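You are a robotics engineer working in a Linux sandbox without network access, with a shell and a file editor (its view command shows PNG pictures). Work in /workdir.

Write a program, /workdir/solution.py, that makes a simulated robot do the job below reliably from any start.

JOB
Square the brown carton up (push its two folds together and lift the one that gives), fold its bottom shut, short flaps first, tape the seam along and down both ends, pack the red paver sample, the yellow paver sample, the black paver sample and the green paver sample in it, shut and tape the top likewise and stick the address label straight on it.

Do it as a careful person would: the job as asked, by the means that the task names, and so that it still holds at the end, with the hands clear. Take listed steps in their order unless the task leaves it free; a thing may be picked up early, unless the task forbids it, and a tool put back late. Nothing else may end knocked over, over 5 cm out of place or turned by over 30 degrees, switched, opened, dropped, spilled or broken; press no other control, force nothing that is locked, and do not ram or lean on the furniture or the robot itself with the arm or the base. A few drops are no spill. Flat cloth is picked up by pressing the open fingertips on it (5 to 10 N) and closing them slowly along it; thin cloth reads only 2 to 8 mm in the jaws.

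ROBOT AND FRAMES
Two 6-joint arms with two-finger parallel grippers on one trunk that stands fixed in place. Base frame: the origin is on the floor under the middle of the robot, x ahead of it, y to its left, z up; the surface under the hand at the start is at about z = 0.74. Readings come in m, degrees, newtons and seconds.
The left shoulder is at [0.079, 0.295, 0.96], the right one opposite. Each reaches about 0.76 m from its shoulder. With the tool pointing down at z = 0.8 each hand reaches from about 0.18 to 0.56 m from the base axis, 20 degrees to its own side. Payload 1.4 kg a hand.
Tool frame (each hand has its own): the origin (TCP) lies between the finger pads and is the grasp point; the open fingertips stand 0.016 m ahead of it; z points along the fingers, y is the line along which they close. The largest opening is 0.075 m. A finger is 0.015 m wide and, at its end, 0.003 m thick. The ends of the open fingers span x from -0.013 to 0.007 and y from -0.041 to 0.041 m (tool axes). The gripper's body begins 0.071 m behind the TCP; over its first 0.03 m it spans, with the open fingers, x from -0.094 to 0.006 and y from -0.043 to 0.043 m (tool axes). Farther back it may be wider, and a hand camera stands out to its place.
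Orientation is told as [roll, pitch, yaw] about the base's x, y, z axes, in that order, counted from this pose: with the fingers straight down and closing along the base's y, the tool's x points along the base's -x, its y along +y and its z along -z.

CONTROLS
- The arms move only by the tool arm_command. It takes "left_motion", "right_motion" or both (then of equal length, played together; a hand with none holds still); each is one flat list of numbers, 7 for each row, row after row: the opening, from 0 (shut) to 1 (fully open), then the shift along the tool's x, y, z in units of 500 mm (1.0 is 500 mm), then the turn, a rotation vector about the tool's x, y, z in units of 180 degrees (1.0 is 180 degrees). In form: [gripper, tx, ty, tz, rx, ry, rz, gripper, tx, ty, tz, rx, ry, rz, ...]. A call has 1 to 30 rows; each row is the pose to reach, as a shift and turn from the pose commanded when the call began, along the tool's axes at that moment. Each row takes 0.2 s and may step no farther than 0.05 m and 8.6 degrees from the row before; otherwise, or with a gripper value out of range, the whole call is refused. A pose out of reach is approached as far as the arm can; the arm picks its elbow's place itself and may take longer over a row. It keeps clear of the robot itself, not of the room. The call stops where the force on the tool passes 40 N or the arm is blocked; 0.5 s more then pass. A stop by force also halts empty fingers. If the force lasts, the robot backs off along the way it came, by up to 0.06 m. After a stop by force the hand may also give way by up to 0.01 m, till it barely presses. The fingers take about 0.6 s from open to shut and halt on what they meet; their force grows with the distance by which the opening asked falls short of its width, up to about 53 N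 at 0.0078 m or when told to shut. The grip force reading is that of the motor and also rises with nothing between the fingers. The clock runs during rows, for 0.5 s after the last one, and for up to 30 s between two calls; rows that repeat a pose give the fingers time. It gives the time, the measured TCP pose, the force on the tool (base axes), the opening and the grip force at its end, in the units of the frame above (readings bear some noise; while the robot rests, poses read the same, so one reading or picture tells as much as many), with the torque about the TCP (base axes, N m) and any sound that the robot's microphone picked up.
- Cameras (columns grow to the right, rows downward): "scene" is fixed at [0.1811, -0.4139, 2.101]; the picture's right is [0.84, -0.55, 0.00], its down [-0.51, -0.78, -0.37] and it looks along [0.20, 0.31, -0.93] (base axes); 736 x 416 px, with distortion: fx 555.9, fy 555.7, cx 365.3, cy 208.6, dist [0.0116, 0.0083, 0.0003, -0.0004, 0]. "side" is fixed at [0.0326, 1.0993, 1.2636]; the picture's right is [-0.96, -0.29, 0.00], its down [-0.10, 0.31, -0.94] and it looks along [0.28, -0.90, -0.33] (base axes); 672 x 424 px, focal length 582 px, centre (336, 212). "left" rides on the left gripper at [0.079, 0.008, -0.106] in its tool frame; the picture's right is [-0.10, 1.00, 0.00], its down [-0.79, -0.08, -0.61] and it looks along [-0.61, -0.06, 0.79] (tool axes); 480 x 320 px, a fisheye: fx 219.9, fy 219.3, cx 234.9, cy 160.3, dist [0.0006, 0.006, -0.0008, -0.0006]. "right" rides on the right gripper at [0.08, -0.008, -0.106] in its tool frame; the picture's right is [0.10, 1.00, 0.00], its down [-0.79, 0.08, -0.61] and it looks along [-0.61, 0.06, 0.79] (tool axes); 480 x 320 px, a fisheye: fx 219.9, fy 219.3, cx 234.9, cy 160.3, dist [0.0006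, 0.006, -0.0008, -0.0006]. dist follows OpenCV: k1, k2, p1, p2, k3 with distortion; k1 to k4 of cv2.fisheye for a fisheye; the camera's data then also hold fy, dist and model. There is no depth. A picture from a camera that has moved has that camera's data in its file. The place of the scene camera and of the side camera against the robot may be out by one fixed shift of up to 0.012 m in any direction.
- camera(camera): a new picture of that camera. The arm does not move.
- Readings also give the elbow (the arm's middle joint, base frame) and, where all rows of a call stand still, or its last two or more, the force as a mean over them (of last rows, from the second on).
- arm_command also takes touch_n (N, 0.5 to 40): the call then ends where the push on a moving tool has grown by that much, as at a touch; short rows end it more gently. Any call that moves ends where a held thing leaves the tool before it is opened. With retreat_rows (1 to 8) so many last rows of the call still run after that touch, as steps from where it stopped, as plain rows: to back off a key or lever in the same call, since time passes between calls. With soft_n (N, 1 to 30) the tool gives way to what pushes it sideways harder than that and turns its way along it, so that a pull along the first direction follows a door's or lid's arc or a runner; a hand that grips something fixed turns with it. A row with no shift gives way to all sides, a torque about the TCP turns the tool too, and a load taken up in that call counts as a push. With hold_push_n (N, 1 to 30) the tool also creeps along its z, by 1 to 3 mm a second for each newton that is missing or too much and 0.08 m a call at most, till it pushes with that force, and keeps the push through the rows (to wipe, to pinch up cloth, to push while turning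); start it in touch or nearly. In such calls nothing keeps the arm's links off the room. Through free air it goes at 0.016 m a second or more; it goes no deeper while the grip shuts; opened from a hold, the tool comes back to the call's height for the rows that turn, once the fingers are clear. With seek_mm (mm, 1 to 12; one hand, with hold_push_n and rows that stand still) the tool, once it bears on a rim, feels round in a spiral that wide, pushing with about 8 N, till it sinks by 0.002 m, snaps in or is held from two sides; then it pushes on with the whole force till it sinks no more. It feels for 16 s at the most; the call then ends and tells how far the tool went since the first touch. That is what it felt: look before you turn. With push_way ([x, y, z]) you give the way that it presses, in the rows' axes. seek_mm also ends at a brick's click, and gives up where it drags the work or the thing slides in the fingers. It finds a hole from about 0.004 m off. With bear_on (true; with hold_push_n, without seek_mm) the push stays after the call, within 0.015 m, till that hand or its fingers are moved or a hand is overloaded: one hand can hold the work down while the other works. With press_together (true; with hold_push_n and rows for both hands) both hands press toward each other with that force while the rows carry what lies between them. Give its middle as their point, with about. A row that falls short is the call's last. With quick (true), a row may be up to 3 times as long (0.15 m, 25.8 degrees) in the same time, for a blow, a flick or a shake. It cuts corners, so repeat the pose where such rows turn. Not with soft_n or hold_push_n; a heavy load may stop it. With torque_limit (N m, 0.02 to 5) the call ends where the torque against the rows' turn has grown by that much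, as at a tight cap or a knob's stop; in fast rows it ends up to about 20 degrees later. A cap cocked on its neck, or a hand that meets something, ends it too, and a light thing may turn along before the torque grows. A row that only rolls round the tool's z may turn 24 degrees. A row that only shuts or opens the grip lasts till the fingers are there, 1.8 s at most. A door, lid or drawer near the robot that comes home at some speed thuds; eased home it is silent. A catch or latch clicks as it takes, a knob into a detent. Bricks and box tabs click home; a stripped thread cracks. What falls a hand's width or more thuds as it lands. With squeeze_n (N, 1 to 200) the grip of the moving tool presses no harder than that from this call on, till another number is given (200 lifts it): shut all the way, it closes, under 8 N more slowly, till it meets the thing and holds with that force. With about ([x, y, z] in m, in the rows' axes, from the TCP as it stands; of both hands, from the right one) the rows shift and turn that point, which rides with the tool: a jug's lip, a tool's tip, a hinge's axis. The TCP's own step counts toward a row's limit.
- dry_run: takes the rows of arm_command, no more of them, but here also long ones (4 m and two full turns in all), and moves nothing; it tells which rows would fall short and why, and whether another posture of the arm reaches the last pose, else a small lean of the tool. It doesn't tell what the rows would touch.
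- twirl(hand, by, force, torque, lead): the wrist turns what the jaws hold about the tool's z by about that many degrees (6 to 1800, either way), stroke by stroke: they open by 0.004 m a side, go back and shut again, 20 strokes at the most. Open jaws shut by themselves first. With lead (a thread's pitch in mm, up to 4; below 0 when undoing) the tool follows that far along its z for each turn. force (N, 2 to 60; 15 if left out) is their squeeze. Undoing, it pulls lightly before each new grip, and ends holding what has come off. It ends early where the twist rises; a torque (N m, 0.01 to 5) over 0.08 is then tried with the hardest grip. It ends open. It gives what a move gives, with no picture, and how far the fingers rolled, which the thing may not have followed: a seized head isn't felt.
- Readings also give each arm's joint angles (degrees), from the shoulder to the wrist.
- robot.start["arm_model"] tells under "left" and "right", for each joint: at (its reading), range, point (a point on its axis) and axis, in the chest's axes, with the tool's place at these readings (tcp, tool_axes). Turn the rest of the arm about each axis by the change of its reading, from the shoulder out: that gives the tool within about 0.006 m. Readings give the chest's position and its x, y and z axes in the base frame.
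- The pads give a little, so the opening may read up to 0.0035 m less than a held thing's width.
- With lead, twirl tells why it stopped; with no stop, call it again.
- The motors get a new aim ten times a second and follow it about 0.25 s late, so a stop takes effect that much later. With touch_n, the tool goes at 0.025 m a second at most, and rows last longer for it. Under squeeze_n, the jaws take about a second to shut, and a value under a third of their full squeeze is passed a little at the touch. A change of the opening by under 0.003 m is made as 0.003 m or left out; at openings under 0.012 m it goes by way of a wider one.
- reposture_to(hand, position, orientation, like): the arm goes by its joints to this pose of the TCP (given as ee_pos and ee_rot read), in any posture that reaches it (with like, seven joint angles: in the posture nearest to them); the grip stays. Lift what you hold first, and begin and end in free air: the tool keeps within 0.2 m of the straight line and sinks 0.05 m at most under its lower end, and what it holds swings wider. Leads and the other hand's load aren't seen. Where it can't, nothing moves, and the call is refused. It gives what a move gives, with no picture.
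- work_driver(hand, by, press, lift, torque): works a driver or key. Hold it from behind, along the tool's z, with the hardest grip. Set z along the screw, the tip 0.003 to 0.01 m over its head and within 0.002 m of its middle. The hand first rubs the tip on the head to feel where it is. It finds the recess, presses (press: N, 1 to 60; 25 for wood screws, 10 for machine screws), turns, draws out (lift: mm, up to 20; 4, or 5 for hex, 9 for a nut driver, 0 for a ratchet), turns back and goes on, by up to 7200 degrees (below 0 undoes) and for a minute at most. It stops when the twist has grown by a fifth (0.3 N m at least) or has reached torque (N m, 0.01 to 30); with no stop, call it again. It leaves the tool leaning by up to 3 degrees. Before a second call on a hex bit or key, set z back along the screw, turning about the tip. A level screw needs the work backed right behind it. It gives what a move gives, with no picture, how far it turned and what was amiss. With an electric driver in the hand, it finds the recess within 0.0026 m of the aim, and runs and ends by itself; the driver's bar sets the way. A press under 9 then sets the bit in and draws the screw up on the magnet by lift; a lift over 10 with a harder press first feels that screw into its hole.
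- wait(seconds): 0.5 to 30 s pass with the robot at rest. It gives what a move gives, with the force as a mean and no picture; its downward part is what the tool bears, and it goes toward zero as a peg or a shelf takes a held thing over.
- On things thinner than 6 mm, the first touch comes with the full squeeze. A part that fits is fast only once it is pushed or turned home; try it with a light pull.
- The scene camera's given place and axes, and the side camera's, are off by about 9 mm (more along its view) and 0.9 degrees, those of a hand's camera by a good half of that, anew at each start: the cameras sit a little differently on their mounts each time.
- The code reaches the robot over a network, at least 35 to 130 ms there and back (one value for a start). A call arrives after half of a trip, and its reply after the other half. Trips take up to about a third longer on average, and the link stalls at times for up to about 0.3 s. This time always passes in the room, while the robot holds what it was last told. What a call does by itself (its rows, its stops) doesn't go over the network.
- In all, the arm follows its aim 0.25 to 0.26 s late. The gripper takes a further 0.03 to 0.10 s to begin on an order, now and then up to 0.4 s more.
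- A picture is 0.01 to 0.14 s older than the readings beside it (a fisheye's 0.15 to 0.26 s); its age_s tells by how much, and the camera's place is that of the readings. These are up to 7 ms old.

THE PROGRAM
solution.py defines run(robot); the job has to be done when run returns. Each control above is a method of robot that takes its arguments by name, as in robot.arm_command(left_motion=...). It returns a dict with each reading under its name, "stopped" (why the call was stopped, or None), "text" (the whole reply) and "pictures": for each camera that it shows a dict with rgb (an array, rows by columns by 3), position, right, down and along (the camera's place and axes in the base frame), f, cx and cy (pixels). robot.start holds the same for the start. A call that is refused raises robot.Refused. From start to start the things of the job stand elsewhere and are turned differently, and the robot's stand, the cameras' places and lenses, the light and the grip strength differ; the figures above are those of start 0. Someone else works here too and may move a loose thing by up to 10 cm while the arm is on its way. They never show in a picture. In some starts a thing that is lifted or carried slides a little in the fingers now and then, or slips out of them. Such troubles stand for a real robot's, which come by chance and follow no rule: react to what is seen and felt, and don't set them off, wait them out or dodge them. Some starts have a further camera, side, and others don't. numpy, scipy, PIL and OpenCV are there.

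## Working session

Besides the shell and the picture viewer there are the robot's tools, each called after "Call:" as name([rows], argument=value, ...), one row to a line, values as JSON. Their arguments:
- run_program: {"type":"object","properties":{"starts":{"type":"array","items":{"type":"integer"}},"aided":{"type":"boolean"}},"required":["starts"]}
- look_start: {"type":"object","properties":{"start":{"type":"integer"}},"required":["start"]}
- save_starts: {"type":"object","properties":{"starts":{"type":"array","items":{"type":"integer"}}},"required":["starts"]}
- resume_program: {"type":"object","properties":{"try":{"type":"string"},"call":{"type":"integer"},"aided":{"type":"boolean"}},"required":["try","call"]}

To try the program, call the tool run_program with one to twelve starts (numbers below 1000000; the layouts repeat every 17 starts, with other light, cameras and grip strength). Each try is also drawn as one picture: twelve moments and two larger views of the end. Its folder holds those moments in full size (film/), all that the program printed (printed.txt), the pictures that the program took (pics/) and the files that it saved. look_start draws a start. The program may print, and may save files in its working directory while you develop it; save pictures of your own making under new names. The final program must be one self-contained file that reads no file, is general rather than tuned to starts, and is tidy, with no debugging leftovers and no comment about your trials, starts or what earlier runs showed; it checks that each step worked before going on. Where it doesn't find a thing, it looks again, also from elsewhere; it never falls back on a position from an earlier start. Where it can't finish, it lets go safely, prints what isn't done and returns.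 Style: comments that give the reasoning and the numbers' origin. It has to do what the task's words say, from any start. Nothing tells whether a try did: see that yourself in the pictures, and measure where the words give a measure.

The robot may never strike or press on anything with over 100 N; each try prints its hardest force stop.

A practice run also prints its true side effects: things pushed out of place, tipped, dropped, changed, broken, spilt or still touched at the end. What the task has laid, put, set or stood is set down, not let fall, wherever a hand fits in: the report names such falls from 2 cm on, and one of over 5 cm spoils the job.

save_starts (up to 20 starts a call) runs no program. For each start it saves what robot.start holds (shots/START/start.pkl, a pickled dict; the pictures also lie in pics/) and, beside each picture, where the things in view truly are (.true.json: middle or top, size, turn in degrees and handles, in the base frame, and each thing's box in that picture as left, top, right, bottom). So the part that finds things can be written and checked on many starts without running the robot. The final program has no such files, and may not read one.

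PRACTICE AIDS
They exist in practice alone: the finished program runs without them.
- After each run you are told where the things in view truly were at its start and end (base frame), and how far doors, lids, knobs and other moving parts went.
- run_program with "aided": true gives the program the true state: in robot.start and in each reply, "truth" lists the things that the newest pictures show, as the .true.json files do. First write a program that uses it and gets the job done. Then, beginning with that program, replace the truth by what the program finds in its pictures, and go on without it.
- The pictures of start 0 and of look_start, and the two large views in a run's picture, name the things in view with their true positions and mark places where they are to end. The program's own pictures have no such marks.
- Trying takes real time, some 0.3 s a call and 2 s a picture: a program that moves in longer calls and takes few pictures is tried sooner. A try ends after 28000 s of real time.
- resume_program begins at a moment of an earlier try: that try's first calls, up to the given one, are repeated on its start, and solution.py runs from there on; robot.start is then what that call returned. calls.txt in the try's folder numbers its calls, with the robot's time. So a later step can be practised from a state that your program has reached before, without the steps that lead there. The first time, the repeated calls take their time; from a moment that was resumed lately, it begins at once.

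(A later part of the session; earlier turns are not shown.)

```bash
cd /workdir; ls runs | tail -15; sed -n 1,420p dev/job.py
```

```text
090_start133
090_start134
090_start135
091_start136
091_start137
091_start138
091_start139
091_start141
091_start142
091_start143
091_start146
091_start147
091_start148
091_start151
091_start152
from see import *
from heapq import heappop, heappush
from itertools import count, product

# Colour, shape and the turns at which to search for each loose thing; the label and the carton's bottom face the robot.
THINGS = {'label': ('white', LABEL, range(-64, 65, 8)), 'carton': ('card', FLAT, range(-150, 30, 5)), 'gun': ('red', GUN, range(-180, 180, 6)),
          **{name: (name, PAVER, range(0, 180, 12)) for name in PAVERS}}
# Postures from which a hand's camera looks down on the table: ahead of its shoulder, toward the middle, and outward.
LOOKOUTS = [vec(j, 0, 100, 76, 90, 0) for j in (-10, 30, -40)]

# ======== How the hands meet the things ========
#
# Card grips the front corner and the side of a fingertip (friction 0.65), but hardly its back corner. An arm is stiff along its
# fingers and soft across them. The slants below follow from that, from the joints' limits and from keeping the two arms apart.

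TIP_END = brick((-0.0105, 0.0045), (-0.003, 0.003), (0.016,)) - TIP     # corners of the shut fingers' end
LAG = 0.138     # the farthest that a pushing hand may be behind its command without being called blocked


def slant(dip, azimuth=0):
    """A grip on the gun's handle, 0.21 m from the roller, so that the backs of the fingers clear the tape roll."""
    return ROLLER @ Pose((-0.21, 0.033, -0.004), aim(azimuth, dip))


# The gun is moved with a grip from behind. For taping it has to be gripped the other way round and near its head, which the
# wrist can only do if the gun lies turned to the left. GUN_UP gives its axes when it stands on its roller.
MOVING_GRIPS = [slant(dip) for dip in (85, 75, 65, 55)]
TAPING_GRIP = ROLLER @ Pose((-0.178, 0.033, -0.004), rot(Y, -20) @ rot(Z, 180) @ DOWN)
GUN_GRIPS = MOVING_GRIPS + [TAPING_GRIP, slant(85, 180).shifted(0.02, 0, 0)]
GUN_UP = np.column_stack([-Z, X, -Y])


def heading(arm, point):
    d = point - arm.kin.base
    return np.degrees(np.arctan2(d[1], d[0]))


def above(T, share=1.0):
    """Up from a grip, and a little back along the fingers: clear of a paver's or the gun's height."""
    return T.along(0, 0, -0.045 * share).shifted(0, 0, 0.025 * share)


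def at_edge(point, inward, R):
    """Shut fingertips, with the axes R, on the table and in touch with an edge."""
    end = TIP_END @ R.T
    return tip_at(point - inward * (end @ inward).max() - Z * end[:, 2].min(), R)


def slid(P, spot, shift, radius):
    """Where a thing ends that is dragged by a spot of it, if its friction acts at that mean radius round its middle."""
    for _ in range(5):
        r = P.R @ spot
        P = P.turned(Z, np.degrees(np.cross(r, shift / 5)[2] / (radius ** 2 + r @ r)), P @ spot).shifted(shift / 5)
    return P


def sheet_pushes():
    """Straight pushes on the flat carton's edges, in its own frame: the spot, the way inward, the shift, and where the carton ends."""
    middle = Pose((0.075, 0, 0))
    spots = ([(vec(x, s * 0.124, 0), -s * Y) for s in (1, -1) for x in (-0.16, -0.09, 0, 0.09, 0.16)]
             + [(vec(s * 0.185, y, 0), -s * X) for s in (1, -1) for y in (-0.1, -0.05, 0, 0.05, 0.1)])
    for (spot, inward), turn, length in product(spots, (-40, -20, 0, 20, 40), (0.02, 0.04, 0.06, 0.08, 0.11)):
        shift = length * rot(Z, turn) @ inward
        end = slid(Pose(), spot, shift, 0.125)
        if unit(end.p) @ (inward + end.R @ inward) > 1.83:      # the middle goes the way of the force, which must be within 24 degrees of square
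            yield middle @ spot, inward, shift, middle @ end @ middle.inv()


def sliding(F, G):
    """How far the flat carton has to be pushed to get from F to G; a degree moves its corners by 0.0035 m."""
    return np.hypot(np.linalg.norm(F @ (0.075 * X) - G @ (0.075 * X)), 0.0035 * (yaw_of(F) - yaw_of(G)))


def fold_poses(F):
    """Hands at the two folds of the flat carton F, as functions of the way out from the fold, the height and the pushes inward and down.
    The left tip is a stop on the table; the right one leans over its fold, so that it can lift it by friction."""
    def left(out, up=0.001, f=0, down=0):
        return pushing(F @ tip_at((-0.114 - out, 0, up), aim(0, 52, -90)), F.R @ vec(f, 0, -down), TIP)

    def right(out, up=0.003, f=0, down=0):
        return pushing(F @ tip_at((0.265 + out, 0, up), aim(90, 72)), F.R @ vec(-f, 0, -down), TIP)
    return left, right


def vee(F, corner, f=0, out=0.0, up=0.0):
    """Open jaws astride the carton's upper right edge, which swings on a wall 0.15 m wide, the tube being opened to that corner angle."""
    R, a = rot(Y, 18) @ aim(90, 68), np.radians(corner)
    edge = vec(0.113 + 0.15 * np.cos(a) + out, 0, 0.008 + 0.15 * np.sin(a) + up)
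    finger = min((R @ vec(-0.003, y, 0.015) for y in (-0.031, 0.031)), key=lambda p: p[0])
    return pushing(F @ Pose(edge - 0.06 * X - finger, R), F.R @ vec(-1.5 * (f > 0), 0, -f), TIP)


def tipping(start, end, tilt, pitch, bend=None, lift=0.0):
    """Hand on the upper bottom flap while the tube (0.246 m long, 0.154 m high) goes over from lying at start to standing at end.
    The hand pitches ahead of the tube's tilt: the flap's crease, so bent, gives the torque that tips it."""
    a = np.radians(tilt)
    middle = start.toward(end, tilt / 90).shifted(0, 0, 0.077 * np.cos(a) + 0.123 * np.sin(a) + lift)
    flap = rot(X, -(pitch - tilt if bend is None else bend)) @ vec(0, -0.055, 0)
    return middle @ Pose(rot(X, -tilt) @ (vec(-0.035, -0.048, 0.075) + flap), rot(X, -pitch) @ rot(Z, -50) @ aim(90, 0, 90))


TIPPING = ((15, 42, 0), (30, 55, 0.005), (45, 66, 0.01), (60, 77, 0.01), (75, 88, 0.015), (90, 97, 0.025), (90, 90, 0.006))    # tilt, pitch, lift


def on_flap(side, angle, H, radius, across, R, off=0.004):
    """Hand with its tip on the outer face of a flap, radius from the hinge, and the direction in which it pushes."""
    F, out = hinge(side, angle, H), rot(Z, SIDES[side]) @ X
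    return tip_at(F @ (off * out + across * np.abs(np.cross(Z, out)) + radius * Z), R), -F.R @ out


def pinch(side, angle, H, radius=0.05):
    """Jaws on a long flap near its left end."""
    return hinge(side, angle, H) @ Pose((-0.06, 0, radius), aim(0, 50))


def fork(H, tilt, rise=0.0, out=0.0):
    """Jaws, 0.04 m open, astride the near flap. They tilt about the spot where the inner fingertip holds the left short flap down:
    well away from the slit beside that flap, where it would wedge, and close to its hinge, where it bears hard enough not to slip."""
    return Pose((0, 0.036 - WIDE, H - 0.009), rot(X, -tilt)) @ tip_at((-0.086, -0.023 - out, 0.006 + rise), aim(0, 38))


def straddle(H, y=0.0, rise=0.0):
    """A fingertip on either side of the seam, over the left short flap."""
    return tip_at((-0.07, y, H + 0.008 + rise), aim(0, 45))


def end_tips(B, y, z, out=0.0, f=0.0):
    """Shut fingertips at the two end walls of the box B; a tip touches with its corner, 0.008 m nearer than its middle."""
    return [pushing(B @ tip_at((s * (0.116 + out), y + 0.008, z), R), B.R @ vec(-s * f, 0, 0), TIP)
            for s, R in ((-1, aim(12, 47, -95)), (1, aim(135, 40, 50)))]


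def in_box(B, side, y, z, tilt, dip):
    """The left hand in the open box. With its camera it is 0.2 m long, so it only fits lengthwise, with the fingers near the right end."""
    return B @ Pose((0.058, side * y, z), rot(X, side * tilt) @ aim(0, dip))


# ======== The job ========


class Job:
    def __init__(self, robot):
        self.rig = Rig(robot)
        self.green = {}                             # the table's colour for each camera
        self.edge = self.wall = None                # x of the table's near edge and of the board behind the work
        self.at = {}                                # poses of the loose things on the table
        self.held, self.came_from = {}, None        # the thing and the grip for each hand that carries one; where it lay
        self.box, self.bulk = None, None            # the opened carton's pose, and its extent in that frame
        self.H, self.corner = BOTTOM, 90            # the height of its upper hinges; its corner angle while it can shear
        self.holding_down = None                    # the hand that keeps the long flaps shut
        self.laid = set()                           # the parts of the strip of tape that stick
        self.flat_spot = self.spot = self.upright_spot = self.gun_spot = self.gun_home = None

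    # ---- Seeing ----

    def balls(self):
        return np.concatenate([np.c_[C[0], r] for C, r in (body_balls(a, a.q + a.bend(a.q) - a.offset) for a in self.rig.arms)])

    def look(self, *arms):
        """Pictures of the scene camera and of these hands' cameras."""
        return [prepare(self.rig.look(c), self.green[c], self.balls()) for c in ('scene', *(a.side for a in arms))]

    def views(self, arms, name):
        """Pictures from where the hands are, and then, for as long as more are wanted, from elsewhere."""
        yield self.look(*arms)
        for q in LOOKOUTS:
            for arm in self.rig.arms[name == 'gun':]:       # the gun lies on the right
                if arm not in (*self.held, self.holding_down) and ease(arm, [arm.pose_of(q)], self.blocks(), 5) > 0.7:
                    if self.rig.other(arm) not in (*self.held, self.holding_down):
                        self.park(self.rig.other(arm))
                    self.travel(arm, arm.pose_of(q))
                    yield self.look(arm)
                    self.park(arm)
        yield self.look()

    def spot_in(self, pictures, name):
        """Note where a thing lies, if these pictures show it for sure."""
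        kind, parts, turns = THINGS[name]
        double = {'black': 'label', 'red': 'gun'}.get(name)     # the feeder and the gun have the colours of two pavers
        skip = self.blocks_of(double) if double in self.at else ()
        before = self.at.get(name)

        def allowed(xy):
            """On the table (the robot's own stand beside it is black too), and no farther from before than a push or a fall takes it."""
            x, y, paver = xy[..., 0], xy[..., 1], name in PAVERS
            on_top = (x > self.edge + (0.01 if paver else -0.03)) & (x < self.wall + 0.05) & (y < 0.4) & (y > (-0.6 if paver else -0.8))
            return on_top & (np.linalg.norm(xy - before.p[:2], axis=-1) < 0.2 + 0.2 * (name == 'gun')) if before else on_top

        def fitted(guess):
            middle = guess @ parts[0].mean(0)
            facing = sorted(pictures, key=lambda p: p.fisheye * np.linalg.norm(p.pose.inv() @ middle - 0.2 * Z))[:3]
            return fit(facing, kind, lambda: parts, guess)
        fits = [fitted(before)] if before else []
        if not fits or fits[0].share < 0.88:
            fits.append(fitted(search(pictures, kind, parts, turns, allowed, skip)))
        found = max(fits, key=lambda f: f.area * allowed(f.pose.p[:2]))
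        unmoved = before and before.gap(found.pose)[0] < 0.015      # then less will do: glare may take the colour out of one face
        sure = allowed(found.pose.p[:2]) and found.share > (0.55 if unmoved else 0.7)
        if sure:
            self.at[name] = found.pose
        return sure

    def find(self, name, *arms):
        """Look where a loose thing lies now; true if that is about where it was thought to be."""
        before = self.at.get(name)
        for i, pictures in enumerate(self.views(arms, name)):
            if self.spot_in(pictures, name):
                return i == 0 and before is not None and (np.array(before.gap(self.at[name])) < (0.02, 12)).all()
        raise Failed('cannot find the %s' % name)

    def see_box(self, flaps, *arms, corner=None):
        """Bring the standing box's pose up to date; flaps tells the angles of those that are not shut.
        Returns how far it has moved, or, given a guess at it, its corner angle."""
        extra = [(flaps.get('far', 0), 4), (corner or 90, 8 if corner else 0.1)]

        def shape(far, angle):
            return standing(self.H, {**flaps, 'far': far} if flaps else {}, angle)
        T, (_, angle), share, _ = fit(self.look(*arms), 'card', shape, self.box, extra)
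        if share < 0.85:
            raise Failed('the carton is not standing where it should')
        moved, self.box = self.box.gap(T)[0], T
        return angle if corner else moved

    # ---- Moving about ----

    def blocks_of(self, name):
        T = self.at[name]
        if name == 'label':     # the feeder, and the label that stands out of it
            return [block(T, (-0.036, 0.088), (-0.061, 0.061), (0, 0.075)), block(T, (-0.057, 0), (-0.038, 0.038), (0.07, 0.077))]
        if name == 'gun':       # the tape roll, and the rest
            return [block(T, (-0.16, -0.05), (0.005, 0.115), (0, 0.058)), block(T, (-0.295, 0.012), (-0.012, 0.046), (0, 0.05))]
        points = THINGS[name][1][0]
        return [block(T, *np.transpose([points.min(0), points.max(0)]))]

    def blocks(self, *skip):
        """The board behind the work, and all things but these."""
        out = [block(Pose(), (self.wall, self.wall + 0.3), (-0.9, 0.6), (0, TABLE + 0.2))]
        out += [b for name in self.at if name not in skip for b in self.blocks_of(name)]
        return out + ([block(self.box, *self.bulk)] if self.box and 'box' not in skip else [])

    def box_size(self, height):
        self.bulk = ((-LONG - 0.003, LONG + 0.003), (-WIDE - 0.003, WIDE + 0.003), (0, height))

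    def back_off(self, arm):
        self.rig.go(arm, arm.goal.along(0, 0, -0.025).shifted(0, 0, 0.025), v=0.1)

    def travel(self, arm, T, *then, v=0.1, skip=()):
        """Take a free way to T, and then straight ones through further poses. True if the hand is stopped on these."""
        for _ in range(3):
            arm.bias = np.zeros(6)
            if not self.rig.move({arm: free_path(arm, T, self.blocks(*skip), self.rig.other(arm))}):
                break
            self.back_off(arm)
        else:
            raise Failed('the %s hand runs into something' % arm.side)
        self.rig.resync(arm)
        if then and self.rig.go(arm, *then, v=v):
            self.back_off(arm)
            return True
        return False

    def place_hands(self, left, right):
        L, R = self.rig.arms
        if apart(L, L.reach(left), R, R.q) < 0.02:
            self.park(R)
        self.travel(L, left)
        self.travel(R, right)

    def park(self, arm):
        if arm.goal.gap(arm.pose_of(PARK))[0] > 0.02:
            self.travel(arm, arm.pose_of(PARK))

    # ---- Taking stock ----

    def survey(self):
        """Calibrate arms and cameras, and find everything."""
        rig = self.rig
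        rig.park()
        for a in rig.arms:
            rig.resync(a)
        taken = [(rig.look('scene'), 'scene', self.balls())]
        for postures in zip(SURVEY['left'], SURVEY['right']):
            rig.move({a: a.swing(a.pose_of(vec(*q))) for a, q in zip(rig.arms, postures)})
            taken += [(rig.look(a.side), a.side, self.balls()) for a in rig.arms]
        rig.park()
        shots = {c: [p for p, camera, _ in taken if camera == c] for c in ('scene', 'left', 'right')}
        if calibrate(rig, shots['scene'][0], {a: shots[a.side] for a in rig.arms}) < 3:
            raise Failed('the hand cameras cannot be matched with the scene camera')
        self.green = {c: table_green(pictures) for c, pictures in shots.items()}
        scene, *_ = [prepare(p, self.green[camera], balls) for p, camera, balls in taken]
        self.edge, self.wall = table_limits(scene)
        for name in THINGS:     # the gun may reach out of the scene camera's picture
            if not self.spot_in([scene] + (shots['right'] if name == 'gun' else []), name):
                self.find(name)

    def choose_places(self):
        """Where the box is to stand, and where the flat carton is to lie to be opened. Only with the box near (0.41, -0.13) and turned
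        by about -55 degrees can the left hand work along its seam and the right one roll the gun over it, both clear of each other."""
        fixed = self.blocks('carton', 'gun', *PAVERS)
        body = BOX_FOOT + (0, 0, 0.07, 0)

        def standing_near(x, y, yaw):
            def good(B):
                return min(gap_to(placed(B, body), fixed) / 0.06, (B.p[0] - self.edge - 0.075) / 0.025, 1) - 3 * np.linalg.norm(B.p[:2] - (x, y))
            return best([on_table(x + dx, y + dy, yaw) for dx in np.arange(-0.01, 0.021, 0.005) for dy in np.arange(-0.03, 0.011, 0.01)], good)[0]

        def handy(F):
            return self.opening_room(F, fixed) - 1.5 * sliding(F, self.at['carton']) - abs(yaw_of(F) + 85) / 200
        self.spot, self.upright_spot = standing_near(0.405, -0.145, -55), standing_near(0.41, -0.115, -56)
        spots = [on_table(x, y, yaw) for x in np.arange(0.33, 0.5, 0.02) for y in np.arange(-0.31, -0.06, 0.02) for yaw in range(-108, -60, 8)]
        self.flat_spot = best([self.at['carton']] + spots, handy)[0]

    def opening_room(self, F, blocks):
        """How easily (1 at best) the flat carton is opened and stood up where it lies at F."""
        L, R = self.rig.arms
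        leaning = outline((-0.19, 0.26), (-0.124, 0.124)) + (0, 0, 0.07, 0)      # bent over, the tube leans 0.08 m beyond its left fold
        room = min(gap_to(placed(F, leaning), blocks) / 0.02, ((F @ (0.26 * X))[0] - self.edge) / 0.08, ((F @ (-0.11 * X))[0] - self.edge) / 0.05)
        if room < 0.2:
            return room - 9
        left, right = fold_poses(F)
        lifting = [tipping(F, self.spot, *pose) for pose in ((0, 30, 0), (0, 30), (45, 66))]
        room = min(room, ease(L, [left(0.025), left(0)] + lifting, blocks), ease(R, [right(0), vee(F, 40), vee(F, 148)], blocks))
        return room if room < 0 else min(room, (self.thrust(F) - 14) / 8)       # it takes 16 to 18 N to open

    def thrust(self, F):
        """The hardest that the right hand can push on its fold."""
        return LAG / np.linalg.norm(self.rig.right.give(fold_poses(F)[1](0)) @ F.R[:, 0])

    def edge_style(self, point, inward, shift, blocks, jammed):
        """The arm and the hand's pose for a push with the fingertips on the table, and how easy it is; jammed lists poses that have failed."""
        way = unit(shift)

        def start(azimuth, dip, roll):
            return at_edge(point, inward, aim(np.degrees(np.arctan2(way[1], way[0])) + azimuth, dip, roll))

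        def easy(option):
            arm, T = option
            if T.R[:, 2] @ unit(point - arm.kin.base) < 0.2 or T.R[:, 2] @ inward < 0.6 * T.R[2, 2]:     # a finger leaning far over the edge rides up
                return -9
            if any((np.array(T.gap(E)) < (0.04, 20)).all() for E in jammed):
                return -9
            body = placed(T, hand_balls(0))
            score = min(((body[:, 2] - body[:, 3])[body[:, 3] >= 0.01].min() - TABLE - 0.008) / 0.012, (T.p[0] - 0.025 * way[0] - self.edge) / 0.02)
            poses = [T.shifted(-0.025 * way), T.shifted(shift)]
            if score > 0.3:
                score = min(score, ease(arm, poses + [E.shifted(0, 0, 0.04) for E in poses], blocks, 14, 0.012))
            for give in (arm.give(E) for E in poses if score > 0.3):
                # Where the stiff fingers lead, the table's friction digs them in; where they stand steeply, a millimetre's error presses hard.
                stuck = np.linalg.solve(give, way)
                score = min(score, 1.1 - 2 * give[2] @ way / give[2, 2], give[2, 2] / 0.0035, 0.8 + 2 * stuck[2] / np.linalg.norm(stuck[:2]))
            return score - abs(T.R[:, 2] @ way) / 10
        poses = [start(s * azimuth, dip, roll) for s in (1, -1) for azimuth in (75, 90, 105, 120, 140)
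                 for dip in (34, 42, 50, 60) for roll in (-90, 90, -45, 45)]
        return best(list(product(self.rig.arms, poses)), easy)

    def plan_pushes(self, blocks, slack=0.0, jammed=()):
        """Best-first search for pushes that take the flat carton to where it can be opened: (arm, pose, shift, the carton's end) for each."""
        solid, F = blocks + [PLATFORM], self.at['carton']
        gap = min(gap_to(placed(F, SHEET), solid) - 0.002, 0.012)
        want, room = np.clip(self.opening_room(self.flat_spot, blocks) - 0.1, 0.4, 0.7) - slack, self.opening_room(F, blocks)
        choices, order, waiting, seen, plan = list(sheet_pushes()), count(), [], set(), []
        for arm in self.rig.arms:
            arm.opening = 0

        def branch(F, pushes):
            for push in choices:
                heappush(waiting, (sliding(F @ push[3], self.flat_spot) + 0.012 * len(pushes), next(order), F, pushes, push))
        branch(F, [])
        for _ in range(1500):
            if room > want or not waiting:
                break
            *_, F, pushes, (spot, inward, shift, moved) = heappop(waiting)
            end = F @ moved
            cell = tuple(np.round(vec(*end.p[:2] / 0.015, yaw_of(end) / 4)))
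            if cell in seen or (end @ (0.075 * X))[0] < self.edge + 0.07:       # its middle has to stay well on the table
                continue
            if any(gap_to(placed(G, SHEET), solid) < gap for G in (F.toward(end, 0.5), end)):
                continue
            (arm, T), score = self.edge_style(F @ spot, F.R @ inward, F.R @ shift, blocks, jammed)
            if score > 0.45:
                seen.add(cell)
                pushes, there = pushes + [(arm, T, F.R @ shift, end)], self.opening_room(end, blocks)
                if there > room + 0.03:
                    plan, room = pushes, there
                branch(end, pushes)
        return plan

    # ---- Picking and placing ----

    def take(self, arm, name, choose):
        """Pick a thing up, after a last look from close by; choose() gives the grip in its frame, the opening and the ease. Returns the grip."""
        rig = self.rig
        if name == 'gun':       # the widths that it may have in the jaws, its mass and that mass's centre, its shape
            widths, mass, middle, balls = (0.022,), 0.4, GUN_MIDDLE, GUN_BALLS
        else:
            widths, mass, middle, balls = (0.045, 0.035), 0.27, 0.0175 * Z, np.array([(x, 0, 0.0175, 0.03) for x in (-0.02, 0.02)])
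        for _ in range(5):
            grip, arm.opening, easy = choose()
            if easy < 0.1:
                raise Upset('the %s hand has no room to take the %s' % (arm.side, name))
            self.travel(arm, above(self.at[name] @ grip))
            if not self.find(name, arm):
                continue
            T = self.at[name] @ grip
            rig.go(arm, above(T, 0.75), v=0.1)
            rig.trim(arm)
            if arm.at.p[2] - arm.goal.p[2] < 0.012:     # else a finger stands on something
                rig.go(arm, T, v=0.08)
            if arm.at.p[2] - T.p[2] < 0.012:
                rig.trim(arm)
                rig.grip(arm, 0, rows=4)
                if min(abs(arm.width - w) for w in widths) < 0.004:
                    arm.load, arm.carried, arm.bias = (mass, grip.inv() @ middle), placed(grip.inv(), balls), np.zeros(6)
                    self.held[arm] = name, grip
                    self.came_from = self.at.pop(name)
                    rig.go(arm, T.shifted(0, 0, 0.012), above(T), v=0.1)
                    return grip
            rig.grip(arm, 1.0)
            rig.go(arm, above(T, 1.2), v=0.1)
            self.find(name, arm)
```

```bash
cd /workdir; sed -n 420,840p dev/job.py
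```

```text
            self.find(name, arm)
        raise Failed('cannot get hold of the %s' % name)

    def release(self, arm, opening):
        name, grip = self.held.pop(arm)
        T = arm.goal @ grip.inv()
        self.at[name] = on_table(*T.p[:2], yaw_of(T))
        arm.load, arm.carried, arm.bias = (0.0, 0 * Z), np.zeros((0, 4)), np.zeros(6)
        self.rig.grip(arm, opening, rows=4)

    def put(self, arm, place):
        """Set the held thing down; aiming 0.002 m too deep makes up for the joints' friction."""
        name, grip = self.held[arm]
        T = place @ grip
        self.travel(arm, above(T))
        self.rig.trim(arm)
        self.rig.go(arm, T.shifted(0, 0, 0.012), T.shifted(0, 0, -0.002), v=0.06)
        self.release(arm, 0.7 if name == 'gun' else 0.85)
        self.rig.go(arm, above(T, 1.1), v=0.12)
        self.find(name, arm)

    def carrying(self, action, *args):
        """Do something that carries a thing; where that slips out of the fingers, look for it and begin anew."""
        for _ in range(5):
            try:
                return action(*args)
            except Upset:
                for arm, (name, _) in list(self.held.items()):
                    self.release(arm, 0.85)
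                    self.park(arm)
                    self.find(name)
        return action(*args)

    def paver_grip(self, arm, name, dips, P=None):
        """The easiest grip across a paver (where it lies, or at P), its opening and how easy it is."""
        P, blocks, before = P or self.at[name], self.blocks(name), arm.opening

        def easy(option):
            grip, dip, arm.opening = option
            return ease(arm, [P @ grip, above(P @ grip)], blocks, 12, 0.008) - dip / 500 + arm.opening / 2 - 0.45
        # At that height the fingertips stay 0.01 m over the table; the openings leave 0.011 and 0.006 m on either side.
        (grip, _, opening), score = best([(Pose((0, 0, 0.0255), aim(a, d)), d, o) for a in (0, 180) for d in dips for o in (0.9, 0.76)], easy)
        arm.opening = before
        return grip, opening, score

    def nudge(self, name, grip_ease):
        """Push or pull a thing that no hand can grip by 0.05 m, with shut fingertips, toward where grip_ease(pose) is higher."""
        if name == 'gun':       # by its handle, its head or its roll
            middle, radius, arms, foot = Pose(GUN_MIDDLE * (1, 1, 0)), 0.07, self.rig.arms[1:], GUN_BALLS
            spots = ([(vec(x, 0.033 + s * 0.011, 0), -s * Y) for s in (-1, 1) for x in (-0.275, -0.2)]
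                     + [(vec(-0.005, -0.012, 0), Y), (vec(-0.025, 0.04, 0), -Y)]
                     + [(vec(-0.105, 0.06, 0) + 0.056 * n, -n) for n in (rot(Z, a) @ X for a in (50, 90, 130, -90))])
        else:
            middle, radius, arms, foot = Pose(), 0.0235, self.rig.arms, PAVER_FOOT
            spots = [(vec(s * 0.0375, 0, 0), -s * X) for s in (-1, 1)] + [(vec(x, s * 0.0225, 0), -s * Y) for s in (-1, 1) for x in (-0.027, 0, 0.027)]
        P, blocks, solid = self.at[name], self.blocks(name), self.blocks(name, 'carton')
        pushes = [(spot, P.R @ rot(Z, turn) @ inward) for spot, inward in spots for turn in (-25, 0, 25)]

        def after(spot, way):
            return slid(P @ middle, spot - middle.p, 0.05 * way, radius) @ middle.inv()

        def worth(push):
            end = after(*push)
            centre, grip = end @ middle.p, end @ (2 * middle.p)
            room = min(gap_to(placed(end, foot), solid), centre[0] - self.edge - 0.04, 0.36 - centre[1], centre[1] + 0.68, 0.01)
            return np.clip(grip_ease(end), -1, 0.7) + 60 * room - 3 * min(np.linalg.norm(grip - a.kin.base) for a in arms)

        def poses(arm, dip, roll, swing):
            touch = P @ spot + 0.028 * Z
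            T = tip_at(touch - 0.02 * way, aim(heading(arm, touch) + swing, dip, roll))
            # A nearly stretched arm stays high by its friction, so the hand is drawn down by 6 N.
            return [T.shifted(0, 0, 0.035), pushing(T, -6 * Z, TIP), pushing(T.shifted(0.062 * way), 4 * way - 6 * Z, TIP),
                    T.shifted(0.055 * way + 0.04 * Z)]

        def easy(style):
            path = poses(*style)
            clear = name != 'gun' or between(placed(path[1], hand_balls(0)), placed(P, foot)) > 0.002
            return min(ease(style[0], path, blocks, 12, 0.008), 0.8 * clear) + style[1] / 200 - abs(style[3]) / 300
        for arm in arms:
            arm.opening = 0
        styles = list(product(arms, (28, 34, 40, 46, 55, 70), (90, -90), (0, -35, 35)))
        for spot, way in sorted(pushes, key=worth, reverse=True):
            (arm, *style), score = best(styles, easy)
            if score > 0.6:
                break
        else:
            raise Failed('no hand can reach the %s' % name)
        if not self.holding_down:
            self.park(self.rig.other(arm))
        self.travel(arm, *poses(arm, *style), v=0.05)
        self.at[name] = after(spot, way)
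        self.park(arm)
        self.find(name)
        if 'carton' in self.at:
            self.find('carton')

    def move_paver(self, name, keep_out):
        """Put a paver where it is out of the way and easy for the left hand; the right one fetches what the left cannot."""
        L, R = self.rig.arms
        dips = (46, 52, 60, 70, 80, 90)
        for _ in range(4):
            arm = best([L, R], lambda a: self.paver_grip(a, name, dips)[2] + 0.3 * (a is L))[0]
            if self.paver_grip(arm, name, dips)[2] > 0.2:
                break
            self.nudge(name, lambda P: max(self.paver_grip(a, name, (46, 60, 80), P)[2] for a in (L, R)))
        self.park(self.rig.other(arm))
        scene = self.look()[0]
        taken = scene.free * (1 - likeness(scene, 'table')) * (1 - likeness(scene, THINGS[name][0]))      # by anything, known or not
        others = self.blocks(name)
        grip = self.take(arm, name, lambda: self.paver_grip(arm, name, dips))

        def fits(P):
            balls = placed(P, PAVER_FOOT)
            room = min(gap_to(balls, others) / 0.035, (balls[:, 0].min() - self.edge) / 0.015, 1)
            if room < 0.3:
                return room - 9
            bare = 1 - 4 * scene.sample(taken, placed(P, PAVER_FOOT * (1.5, 2, 0, 1))[None, :, :3]).mean() - max(P.p[1] - 0.32, 0) * 20
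            aside = min(between(balls, keep_out) / 0.02, 1)
            now = ease(arm, [P @ grip, above(P @ grip, 1.1)], others, 12, 0.008)
            later = max(ease(L, [P @ Pose(grip.p, aim(azimuth, 55))], others, 12, 0.008) for azimuth in (0, 180))
            return min(room, bare, now, later) + 0.5 * aside - np.linalg.norm(P.p[:2] - (0.4, 0.25))
        carried, opening, arm.carried, arm.opening = arm.carried, arm.opening, np.zeros((0, 4)), 0.85     # it is the open hand that needs room
        turn = yaw_of(Pose(R=grip.R @ DOWN))
        places = [on_table(x, y, yaw - turn) for x in np.arange(0.24, 0.61, 0.02) for y in np.arange(0.0, 0.39, 0.02) for yaw in (-35, 0, 35)]
        place = best(places, fits)[0]
        arm.carried, arm.opening = carried, opening
        self.put(arm, place)
        if arm is R:
            self.park(R)

    def make_room(self):
        """Clear the pavers off the carton's way, and lay the gun aside, turned as the grip for taping needs it."""
        L, R = self.rig.arms
        self.choose_places()
        pushes = self.plan_pushes(self.blocks('carton', 'gun', *PAVERS))
        way = through(self.at['carton'], [push[3] for push in pushes] + [self.flat_spot])
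        # To be kept free: the sheet's way, the hands that push it, the left hand's place at the fold, and the box with its drift.
        keep_out = np.concatenate(
            [placed(F, SHEET + (0, 0, 0, 0.015)) for F in way]
            + [placed(T.shifted(d), hand_balls(0) + (0, 0, 0, 0.012)) for _, T, shift, _ in pushes for d in (-0.025 * unit(shift), shift)]
            + [placed(self.flat_spot, np.array([(-0.17, y, 0, 0.04) for y in (-0.07, 0, 0.07)]))]
            + [placed(B, BOX_FOOT + (0, 0, 0, 0.04)) for B in (self.spot, self.upright_spot)])
        for _ in range(7):
            behind = [n for n in PAVERS if self.at[n].p[1] < 0.06]      # there the box would bar the left hand's way
            name, depth = best(PAVERS, lambda n: -gap_to(keep_out, self.blocks_of(n)) + 0.3 * (n in behind))
            if depth < 0:
                break
            self.carrying(self.move_paver, name, keep_out)
        self.park(L)
        keep_out = np.concatenate([keep_out, placed(self.flat_spot, np.array([(0.3, 0, 0, 0.04)]))])      # the right hand's place at its fold
        board = self.blocks(*self.at)

        def handy(G):
            balls = placed(G, GUN_BALLS)
            room = min(between(balls, keep_out), gap_to(balls, board), (G @ GUN_MIDDLE)[0] - self.edge - 0.055, balls[:, 1].min() + 0.76, 0.03) / 0.03
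            if room < 0:
                return room - 9
            beyond = G.shifted(0.02 * unit(G.p - R.kin.base))       # it may come to lie that much farther out
            taping, moving = self.gun_grip(G, beyond, grips=[TAPING_GRIP])[2], self.gun_grip(G, self.at['gun'], grips=MOVING_GRIPS)[2]
            return min(room, taping, moving + 0.4) - abs(G.p[1] + 0.45) / 10
        handles = [on_table(x, y, yaw) for x in np.arange(0.23, 0.48, 0.03) for y in np.arange(-0.68, -0.5, 0.025) for yaw in (10, 25, 40, 55)]
        self.gun_spot = best([G.along(-TAPING_GRIP.p * (1, 1, 0)) for G in handles], handy)[0]
        self.carrying(self.move_gun, self.gun_spot)

    def gun_grip(self, *places, grips=GUN_GRIPS):
        """The steepest grip that the right hand manages at all these places of the gun, its opening, and how easy it is."""
        R, blocks = self.rig.right, self.blocks('gun')

        def easy(grip):
            return ease(R, [T for G in places for T in (G @ grip, above(G @ grip, 1.1))], blocks, 12, 0.008) - (1 + grip.R[2, 2]) / 10
        before, R.opening = R.opening, 0.7
        grip, score = best(grips, easy)
        R.opening = before
        return grip, 0.7, score

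    def move_gun(self, place):
        """Lay the gun there; where it has fallen awkwardly, by way of its spot, at which both kinds of grip are possible."""
        for _ in range(6):
            if self.gun_grip(self.at['gun'], place)[2] > 0.15:
                break
            if self.gun_grip(self.at['gun'], self.gun_spot)[2] > 0.15:
                self.move_gun(self.gun_spot)
            else:
                self.nudge('gun', lambda G: self.gun_grip(G)[2])
        self.take(self.rig.right, 'gun', lambda: self.gun_grip(self.at['gun'], place))
        self.gun_home = self.gun_home or self.came_from
        self.put(self.rig.right, place)

    def stow_gun(self):
        if self.held:
            self.put(self.rig.right, self.gun_spot)
        elif (np.array(self.at['gun'].gap(self.gun_spot)) > (0.06, 15)).any():
            self.move_gun(self.gun_spot)

    # ---- Squaring ----

    def slide_carton(self):
        """Push the flat carton, with one fingertip at a time, to where it can be opened; each push is planned on a new picture."""
        jammed = []
        for attempt in range(14):
            self.find('carton')
            pushes = self.plan_pushes(self.blocks('carton'), 0.025 * attempt, jammed)
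            if not pushes:
                break
            arm, T, shift, end = pushes[0]
            way = unit(shift)
            self.park(self.rig.other(arm))
            # The carton's edges are as little as 0.003 m high, so the fingertips stay pressed on the table, whose friction they have to overcome.
            if self.travel(arm, T.shifted(0.04 * Z - 0.025 * way), T.shifted(0.006 * Z - 0.025 * way), pushing(T.shifted(-0.022 * way), -3 * Z, TIP),
                           *[pushing(E, 3 * way - 3 * Z, TIP) for E in (T.shifted(-0.005 * way), T.shifted(shift))],
                           T.shifted(shift + 0.003 * Z), T.shifted(shift + 0.04 * Z - 0.01 * way), v=0.06):
                jammed.append(T)
            else:
                self.at['carton'] = end
        if self.opening_room(self.at['carton'], self.blocks('carton')) < 0.1:
            raise Failed('cannot push the flat carton to where it can be opened')

    def see_tube(self, F, corner, *arms):
        """Pose and corner angle of the lying carton, whether it is open as thought, half open, or has fallen flat."""
        pictures = self.look(*arms)
        flat = search(pictures, 'card', FLAT, yaw_of(F) + np.arange(-25, 26, 5), lambda xy: np.linalg.norm(xy - F.p[:2], axis=-1) < 0.2)
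        fits = [fit(pictures, 'card', lying, T, [(angle, 15)]) for T, angle in ((F, corner), (F, 32), (flat, 2))]
        found = max(fits, key=lambda f: f.area)
        if found.share < 0.8:
            raise Failed('the carton is not lying where it should')
        return found.pose, found.values[0]

    def pop(self, more):
        """Push the flat carton's folds together and lift the right one, which is the one that gives. Returns its pose and corner angle."""
        rig, (L, R) = self.rig, self.rig.arms
        for _ in range(4):
            self.slide_carton()
            left, right = fold_poses(self.at['carton'])
            self.place_hands(left(0.02, 0.06), right(0.02, 0.06))
            if self.find('carton', L, R):
                break
        F = self.at['carton']
        left, right = fold_poses(F)

        def arc(corner, f=0):
            a = np.radians(corner)
            return right(-0.15 * (1 - np.cos(a)), 0.15 * np.sin(a) - 0.002, f)
        force = min(self.thrust(F), 22) + more
        # The left tip has to meet the lower layer, so it is pressed on the table, and it pushes less than the right one, lest it ride up.
        rig.both((left(0.02, 0.004), right(0.02, 0.006)), (left(0.012, down=4), right(0.012, down=2)), (left(0, f=2, down=6), right(0, down=2)),
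                 (left(0, f=3, down=10), right(0, f=4, down=2)), v=0.05)
        # The sheet slides and shortens by some 0.03 m, which costs 4.5 N. The push eases off in the same call, before the arm counts as blocked.
        hard = [(left(0, f=0.85 * force, down=13), right(0, up, force)) for up in (0.018, 0.03)]
        hard += [(left(0, f=0.9 * force, down=14), right(0, 0.034, force + 4.5))] * 5
        easing = [(left(0, f=0.8 * f, down=4 + 0.4 * f), arc(a, f)) for a, f in ((15, 15), (20, 9), (30, 5), (50, 3), (70, 2), (90, 2))]
        if not rig.both((left(0, f=6, down=11), right(0, 0.018, 8)), *hard, *easing[:3], v=0.04, rest=0):
            rig.both(*easing[3:], v=0.05)
            rig.go(R, arc(70), arc(50), arc(35), v=0.1)     # it springs back to about 32 degrees
        rig.go(R, R.goal.shifted(F.R @ vec(0.03, 0, 0.03)), R.goal.shifted(F.R @ vec(0.03, 0, 0.08)), v=0.1)
        return self.see_tube(F, 32, R)

    def bend_over(self, F, corner):
        """Bend the tube well past square: a crease keeps about half of its deepest bend. Returns its pose and corner angle."""
        rig, (L, R) = self.rig, self.rig.arms
        left, a = fold_poses(F)[0], np.radians(corner)
        self.box, self.bulk = F, ((-0.115, 0.115 + 0.15 * np.cos(a)), (-0.124, 0.124), (0, 0.005 + 0.15 * np.sin(a)))
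        self.at.pop('carton', None)
        L.opening, R.opening = 0, 0.8
        if L.goal.gap(left(0))[0] > 0.02:
            self.travel(L, left(0.035, 0.03), left(0.015, 0.004), left(0, f=2, down=4))
        self.travel(R, vee(F, corner, 0, 0.02, 0.05))
        rig.go(R, vee(F, corner, 0, 0.02, 0.004), *[vee(F, a, up=0.002) for a in np.linspace(corner, 88, 6)], vee(F, 93, 6), vee(F, 99, 10), v=0.08)
        # Past square, the right hand's weight holds the tube on the table, and the left hand has to make way.
        rig.go(L, left(0.004, 0.003), left(0.04, 0.006), left(0.156, 0.17))
        rig.go(R, vee(F, 104, 7), *[vee(F, a, 3) for a in np.linspace(110, 148, 5)], v=0.07)
        rig.go(R, *[vee(F, a, 1) for a in (135, 120, 105)], vee(F, 92, up=0.003), vee(F, 88, 0, 0.02, 0.05), v=0.08)
        self.bulk = ((-0.115, 0.17), (-0.124, 0.124), (0, 0.155))
        self.park(R)
        return self.see_tube(F, 80, L)

    def square_up(self):
        L, F, corner = self.rig.left, self.at['carton'], 0
        for attempt in range(7):
            if corner < 15:
                self.box, self.at['carton'] = None, F
                F, corner = self.pop(min(attempt, 3))
            if corner < 15:
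                self.rig.go(L, L.goal.along(0, 0, -0.025), L.goal.along(0, 0, -0.025).shifted(0, 0, 0.04), v=0.1)
                continue
            F, corner = self.bend_over(F, corner)
            if corner > 62:     # the first short flap squares it from there
                self.box, self.corner = F, corner
                return
        raise Failed('the carton does not stay open')

    def stand_up(self):
        """Take the upper bottom flap and tip the tube over onto its top flaps, so that the bottom is up."""
        rig, L = self.rig, self.rig.left
        for _ in range(3):
            skew = np.cos(np.radians(self.corner))
            start = self.box.along(0.075 * skew, 0, 0)
            # The near wall stays put when the short flap squares the tube, so that is what goes to the spot. Folding then draws it 0.045 m left.
            end = self.spot.along(0.045 - WIDE * skew, -0.008, 0)
            T = tipping(start, end, 0, 30, 0, 0.008)
            L.opening = 0.8
            self.travel(L, T.along(0, 0, -0.06), T)
            L.opening = 0.3
            rig.go(L, tipping(start, end, 0, 30, 18), v=0.05)
            L.opening = 0
            rig.go(L, tipping(start, end, 0, 30), v=0.03)
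            if L.width > 0.0015:        # card reads 0.0026 m
                break
            rig.grip(L, 0.8)
            rig.go(L, T.along(0, 0, -0.08))
            self.box, self.corner = self.see_tube(self.box, self.corner, L)
        else:
            raise Failed('cannot get hold of the bottom flap')
        rig.go(L, *[tipping(start, end, tilt, pitch, lift=lift) for tilt, pitch, lift in TIPPING], v=0.1)
        rig.grip(L, 0.4)
        rig.go(L, L.goal.along(0, 0, -0.03).shifted(0, 0, 0.05))
        self.box, self.corner = end.along(WIDE * (skew - 0.3), 0, 0), 72        # standing, it springs back to about that
        self.box_size(BOTTOM + FLAP)

    # ---- Shutting ----
    #
    # A flap takes 5 N at 0.055 m from its hinge to break its crease (at about 20 degrees), then 3 to 4 N, and it springs half way back.
    # That is more than holds the light box on the table, so one hand always braces it. The long flaps jam on the corners of the short
    # ones unless both of those are right down.

    def on_box(self, T, force=0 * Z, point=TIP):
        """A hand's pose and push, given in the box's frame."""
        return pushing(self.box @ T, self.box.R @ np.asarray(force, float), point)

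    def at_flap(self, side, angle, radius, across, R, f=0, off=0.004):
        T, inward = on_flap(side, angle, self.H, radius, across, R, off)
        return self.on_box(T, f * inward)

    def over_right_wall(self, angle=103, radius=0.042, f=6, off=0.004):
        """One finger of the right hand on the right flap, the other outside the wall, where it can brace the box."""
        T, inward = on_flap('right', angle, self.H, radius, 0.033, aim(120, 56, 22), off)
        return self.on_box(T.along(0, -0.0375 * self.rig.right.opening, 0), f * inward)

    def off_by(self, arm, T):
        """How far the hand stands from the pose T on the box, in the box's axes."""
        return self.box.inv() @ arm.at.p - T.p

    def pinch_flap(self, side, look):
        """The left hand takes a standing long flap near its left end; look() brings the box's pose up to date."""
        rig, L = self.rig, self.rig.left
        for _ in range(3):
            look()
            L.opening = 0.7
            self.travel(L, self.on_box(pinch(side, 0, self.H, 0.11)), self.on_box(pinch(side, 0, self.H)), skip=('box',))
            rig.grip(L, 0)
            if L.width > 0.0015:
                return
            rig.grip(L, 0.7)
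            rig.go(L, self.on_box(pinch(side, 0, self.H, 0.12)))
        raise Failed('the left hand misses the %s flap' % side)

    def fold_right_flap(self):
        """The left hand holds the near flap. The right flap, going in between the long ones, squares the tube."""
        rig, (L, R), H, F, hold = self.rig, self.rig.arms, self.H, self.at_flap, self.over_right_wall

        def look():
            """From here on, the box's pose is the one that it has when squared about its near wall."""
            corner = np.radians(self.see_box({**ALL_UP, 'far': -5 * (H == BOTTOM)}, L, corner=self.corner if H == BOTTOM else 88))
            self.box = self.box.along(-WIDE * np.cos(corner), WIDE * (1 - np.sin(corner)), 0)
        L.opening = 0.7
        self.travel(L, self.on_box(pinch('near', 0, H, 0.12)))
        self.pinch_flap('near', look)
        # Pushed close to the near wall, the flap bends before the tube shears too far.
        push, R.opening = aim(120, 60, 25), 0
        for more in (0, 1, 2):
            y = -0.05 + 0.009 * more      # the skewed flap shoves the tip toward the near flap's edge, where it may catch
            self.travel(R, F('right', 0, 0.058, y, push, off=0.04), F('right', 0, 0.058, y, push, off=0.022), v=0.06)
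            rig.trim(R)
            rig.go(R, *[F('right', a, 0.057, y, push, f) for a, f in ((0, 0), (10, 2.5), (20, 5 + more), (35, 4.5 + more))], v=0.04)
            if R.miss < 0.02:
                rig.go(R, F('right', 55, 0.052, -0.04, push, 3.5 + more), F('right', 72, 0.052, -0.036, push, 3.5 + more), v=0.05)
            bent = R.miss < 0.02
            rig.go(R, F('right', 45, 0.055, -0.04, push), F('right', 20 * bent, 0.06, -0.04, push, off=0.018), v=0.1)
            if bent:
                break
        else:
            raise Failed('the right short flap does not bend')
        R.opening = 0.95
        rig.go(R, hold(20, 0.06, 0, 0.02), hold(30, 0.054, 0, 0.012), v=0.1)
        self.press_right_flap(40)
        rig.grip(L, 0.3)
        rig.go(L, self.on_box(pinch('near', 0, H, 0.11)), v=0.12)

    def press_right_flap(self, start):
        """Press the creased right flap down from that angle, and close the outer finger up to the wall."""
        rig, R, hold = self.rig, self.rig.right, self.over_right_wall
        for more in (0, 1, 2):
            rig.go(R, hold(start, 0.05, 1), hold(60, 0.048, 3 + more), hold(80, 0.045, 4 + more), hold(), v=0.06)
            if R.at.p[2] - R.goal.p[2] < 0.008:
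                break
            rig.go(R, hold(60, 0.05, 0), v=0.06)
        else:
            raise Failed('the right short flap jams')
        R.opening = 0.62
        rig.go(R, hold(f=5.5))

    def fold_left_flap(self):
        """Crease the left flap against the right hand's brace, in line with it lest the box turn."""
        rig, (L, R), F = self.rig, self.rig.arms, self.at_flap
        push, held, L.opening = aim(-14, 54, 80), R.goal, 0
        rig.go(L, F('left', 0, 0.11, 0.02, push, off=0.035), v=0.12)
        for more in (0, 1, 2):
            self.see_box({**ALL_UP, 'right': 105})
            rig.go(L, F('left', 0, 0.057, 0.03, push, off=0.03), F('left', 0, 0.057, 0.03, push, off=0.018), v=0.1)
            rig.trim(L)
            for a, r, f in ((10, 0.057, 2.5), (22, 0.057, 5), (36, 0.056, 5), (55, 0.052, 4), (80, 0.046, 4.5), (107, 0.042, 6)):
                brace = (f + more) * max(np.cos(np.radians(a)), 0) * self.box.R[:, 0]
                rig.both((F('left', a, r, 0.03, push, f + more), pushing(held, -held.bears[0] - brace, TIP)), v=0.04)
                if L.miss > 0.02:
                    break
            else:
                rig.go(L, *[F('left', a, 0.045, 0.03, push) for a in (80, 55)], F('left', 50, 0.045, 0.03, push).shifted(0, 0, 0.07), v=0.1)
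                return
            rig.both((F('left', 0, 0.06, 0.03, push, off=0.035), held), v=0.08)
        raise Failed('the left short flap does not bend')

    def bend_near_flap(self):
```

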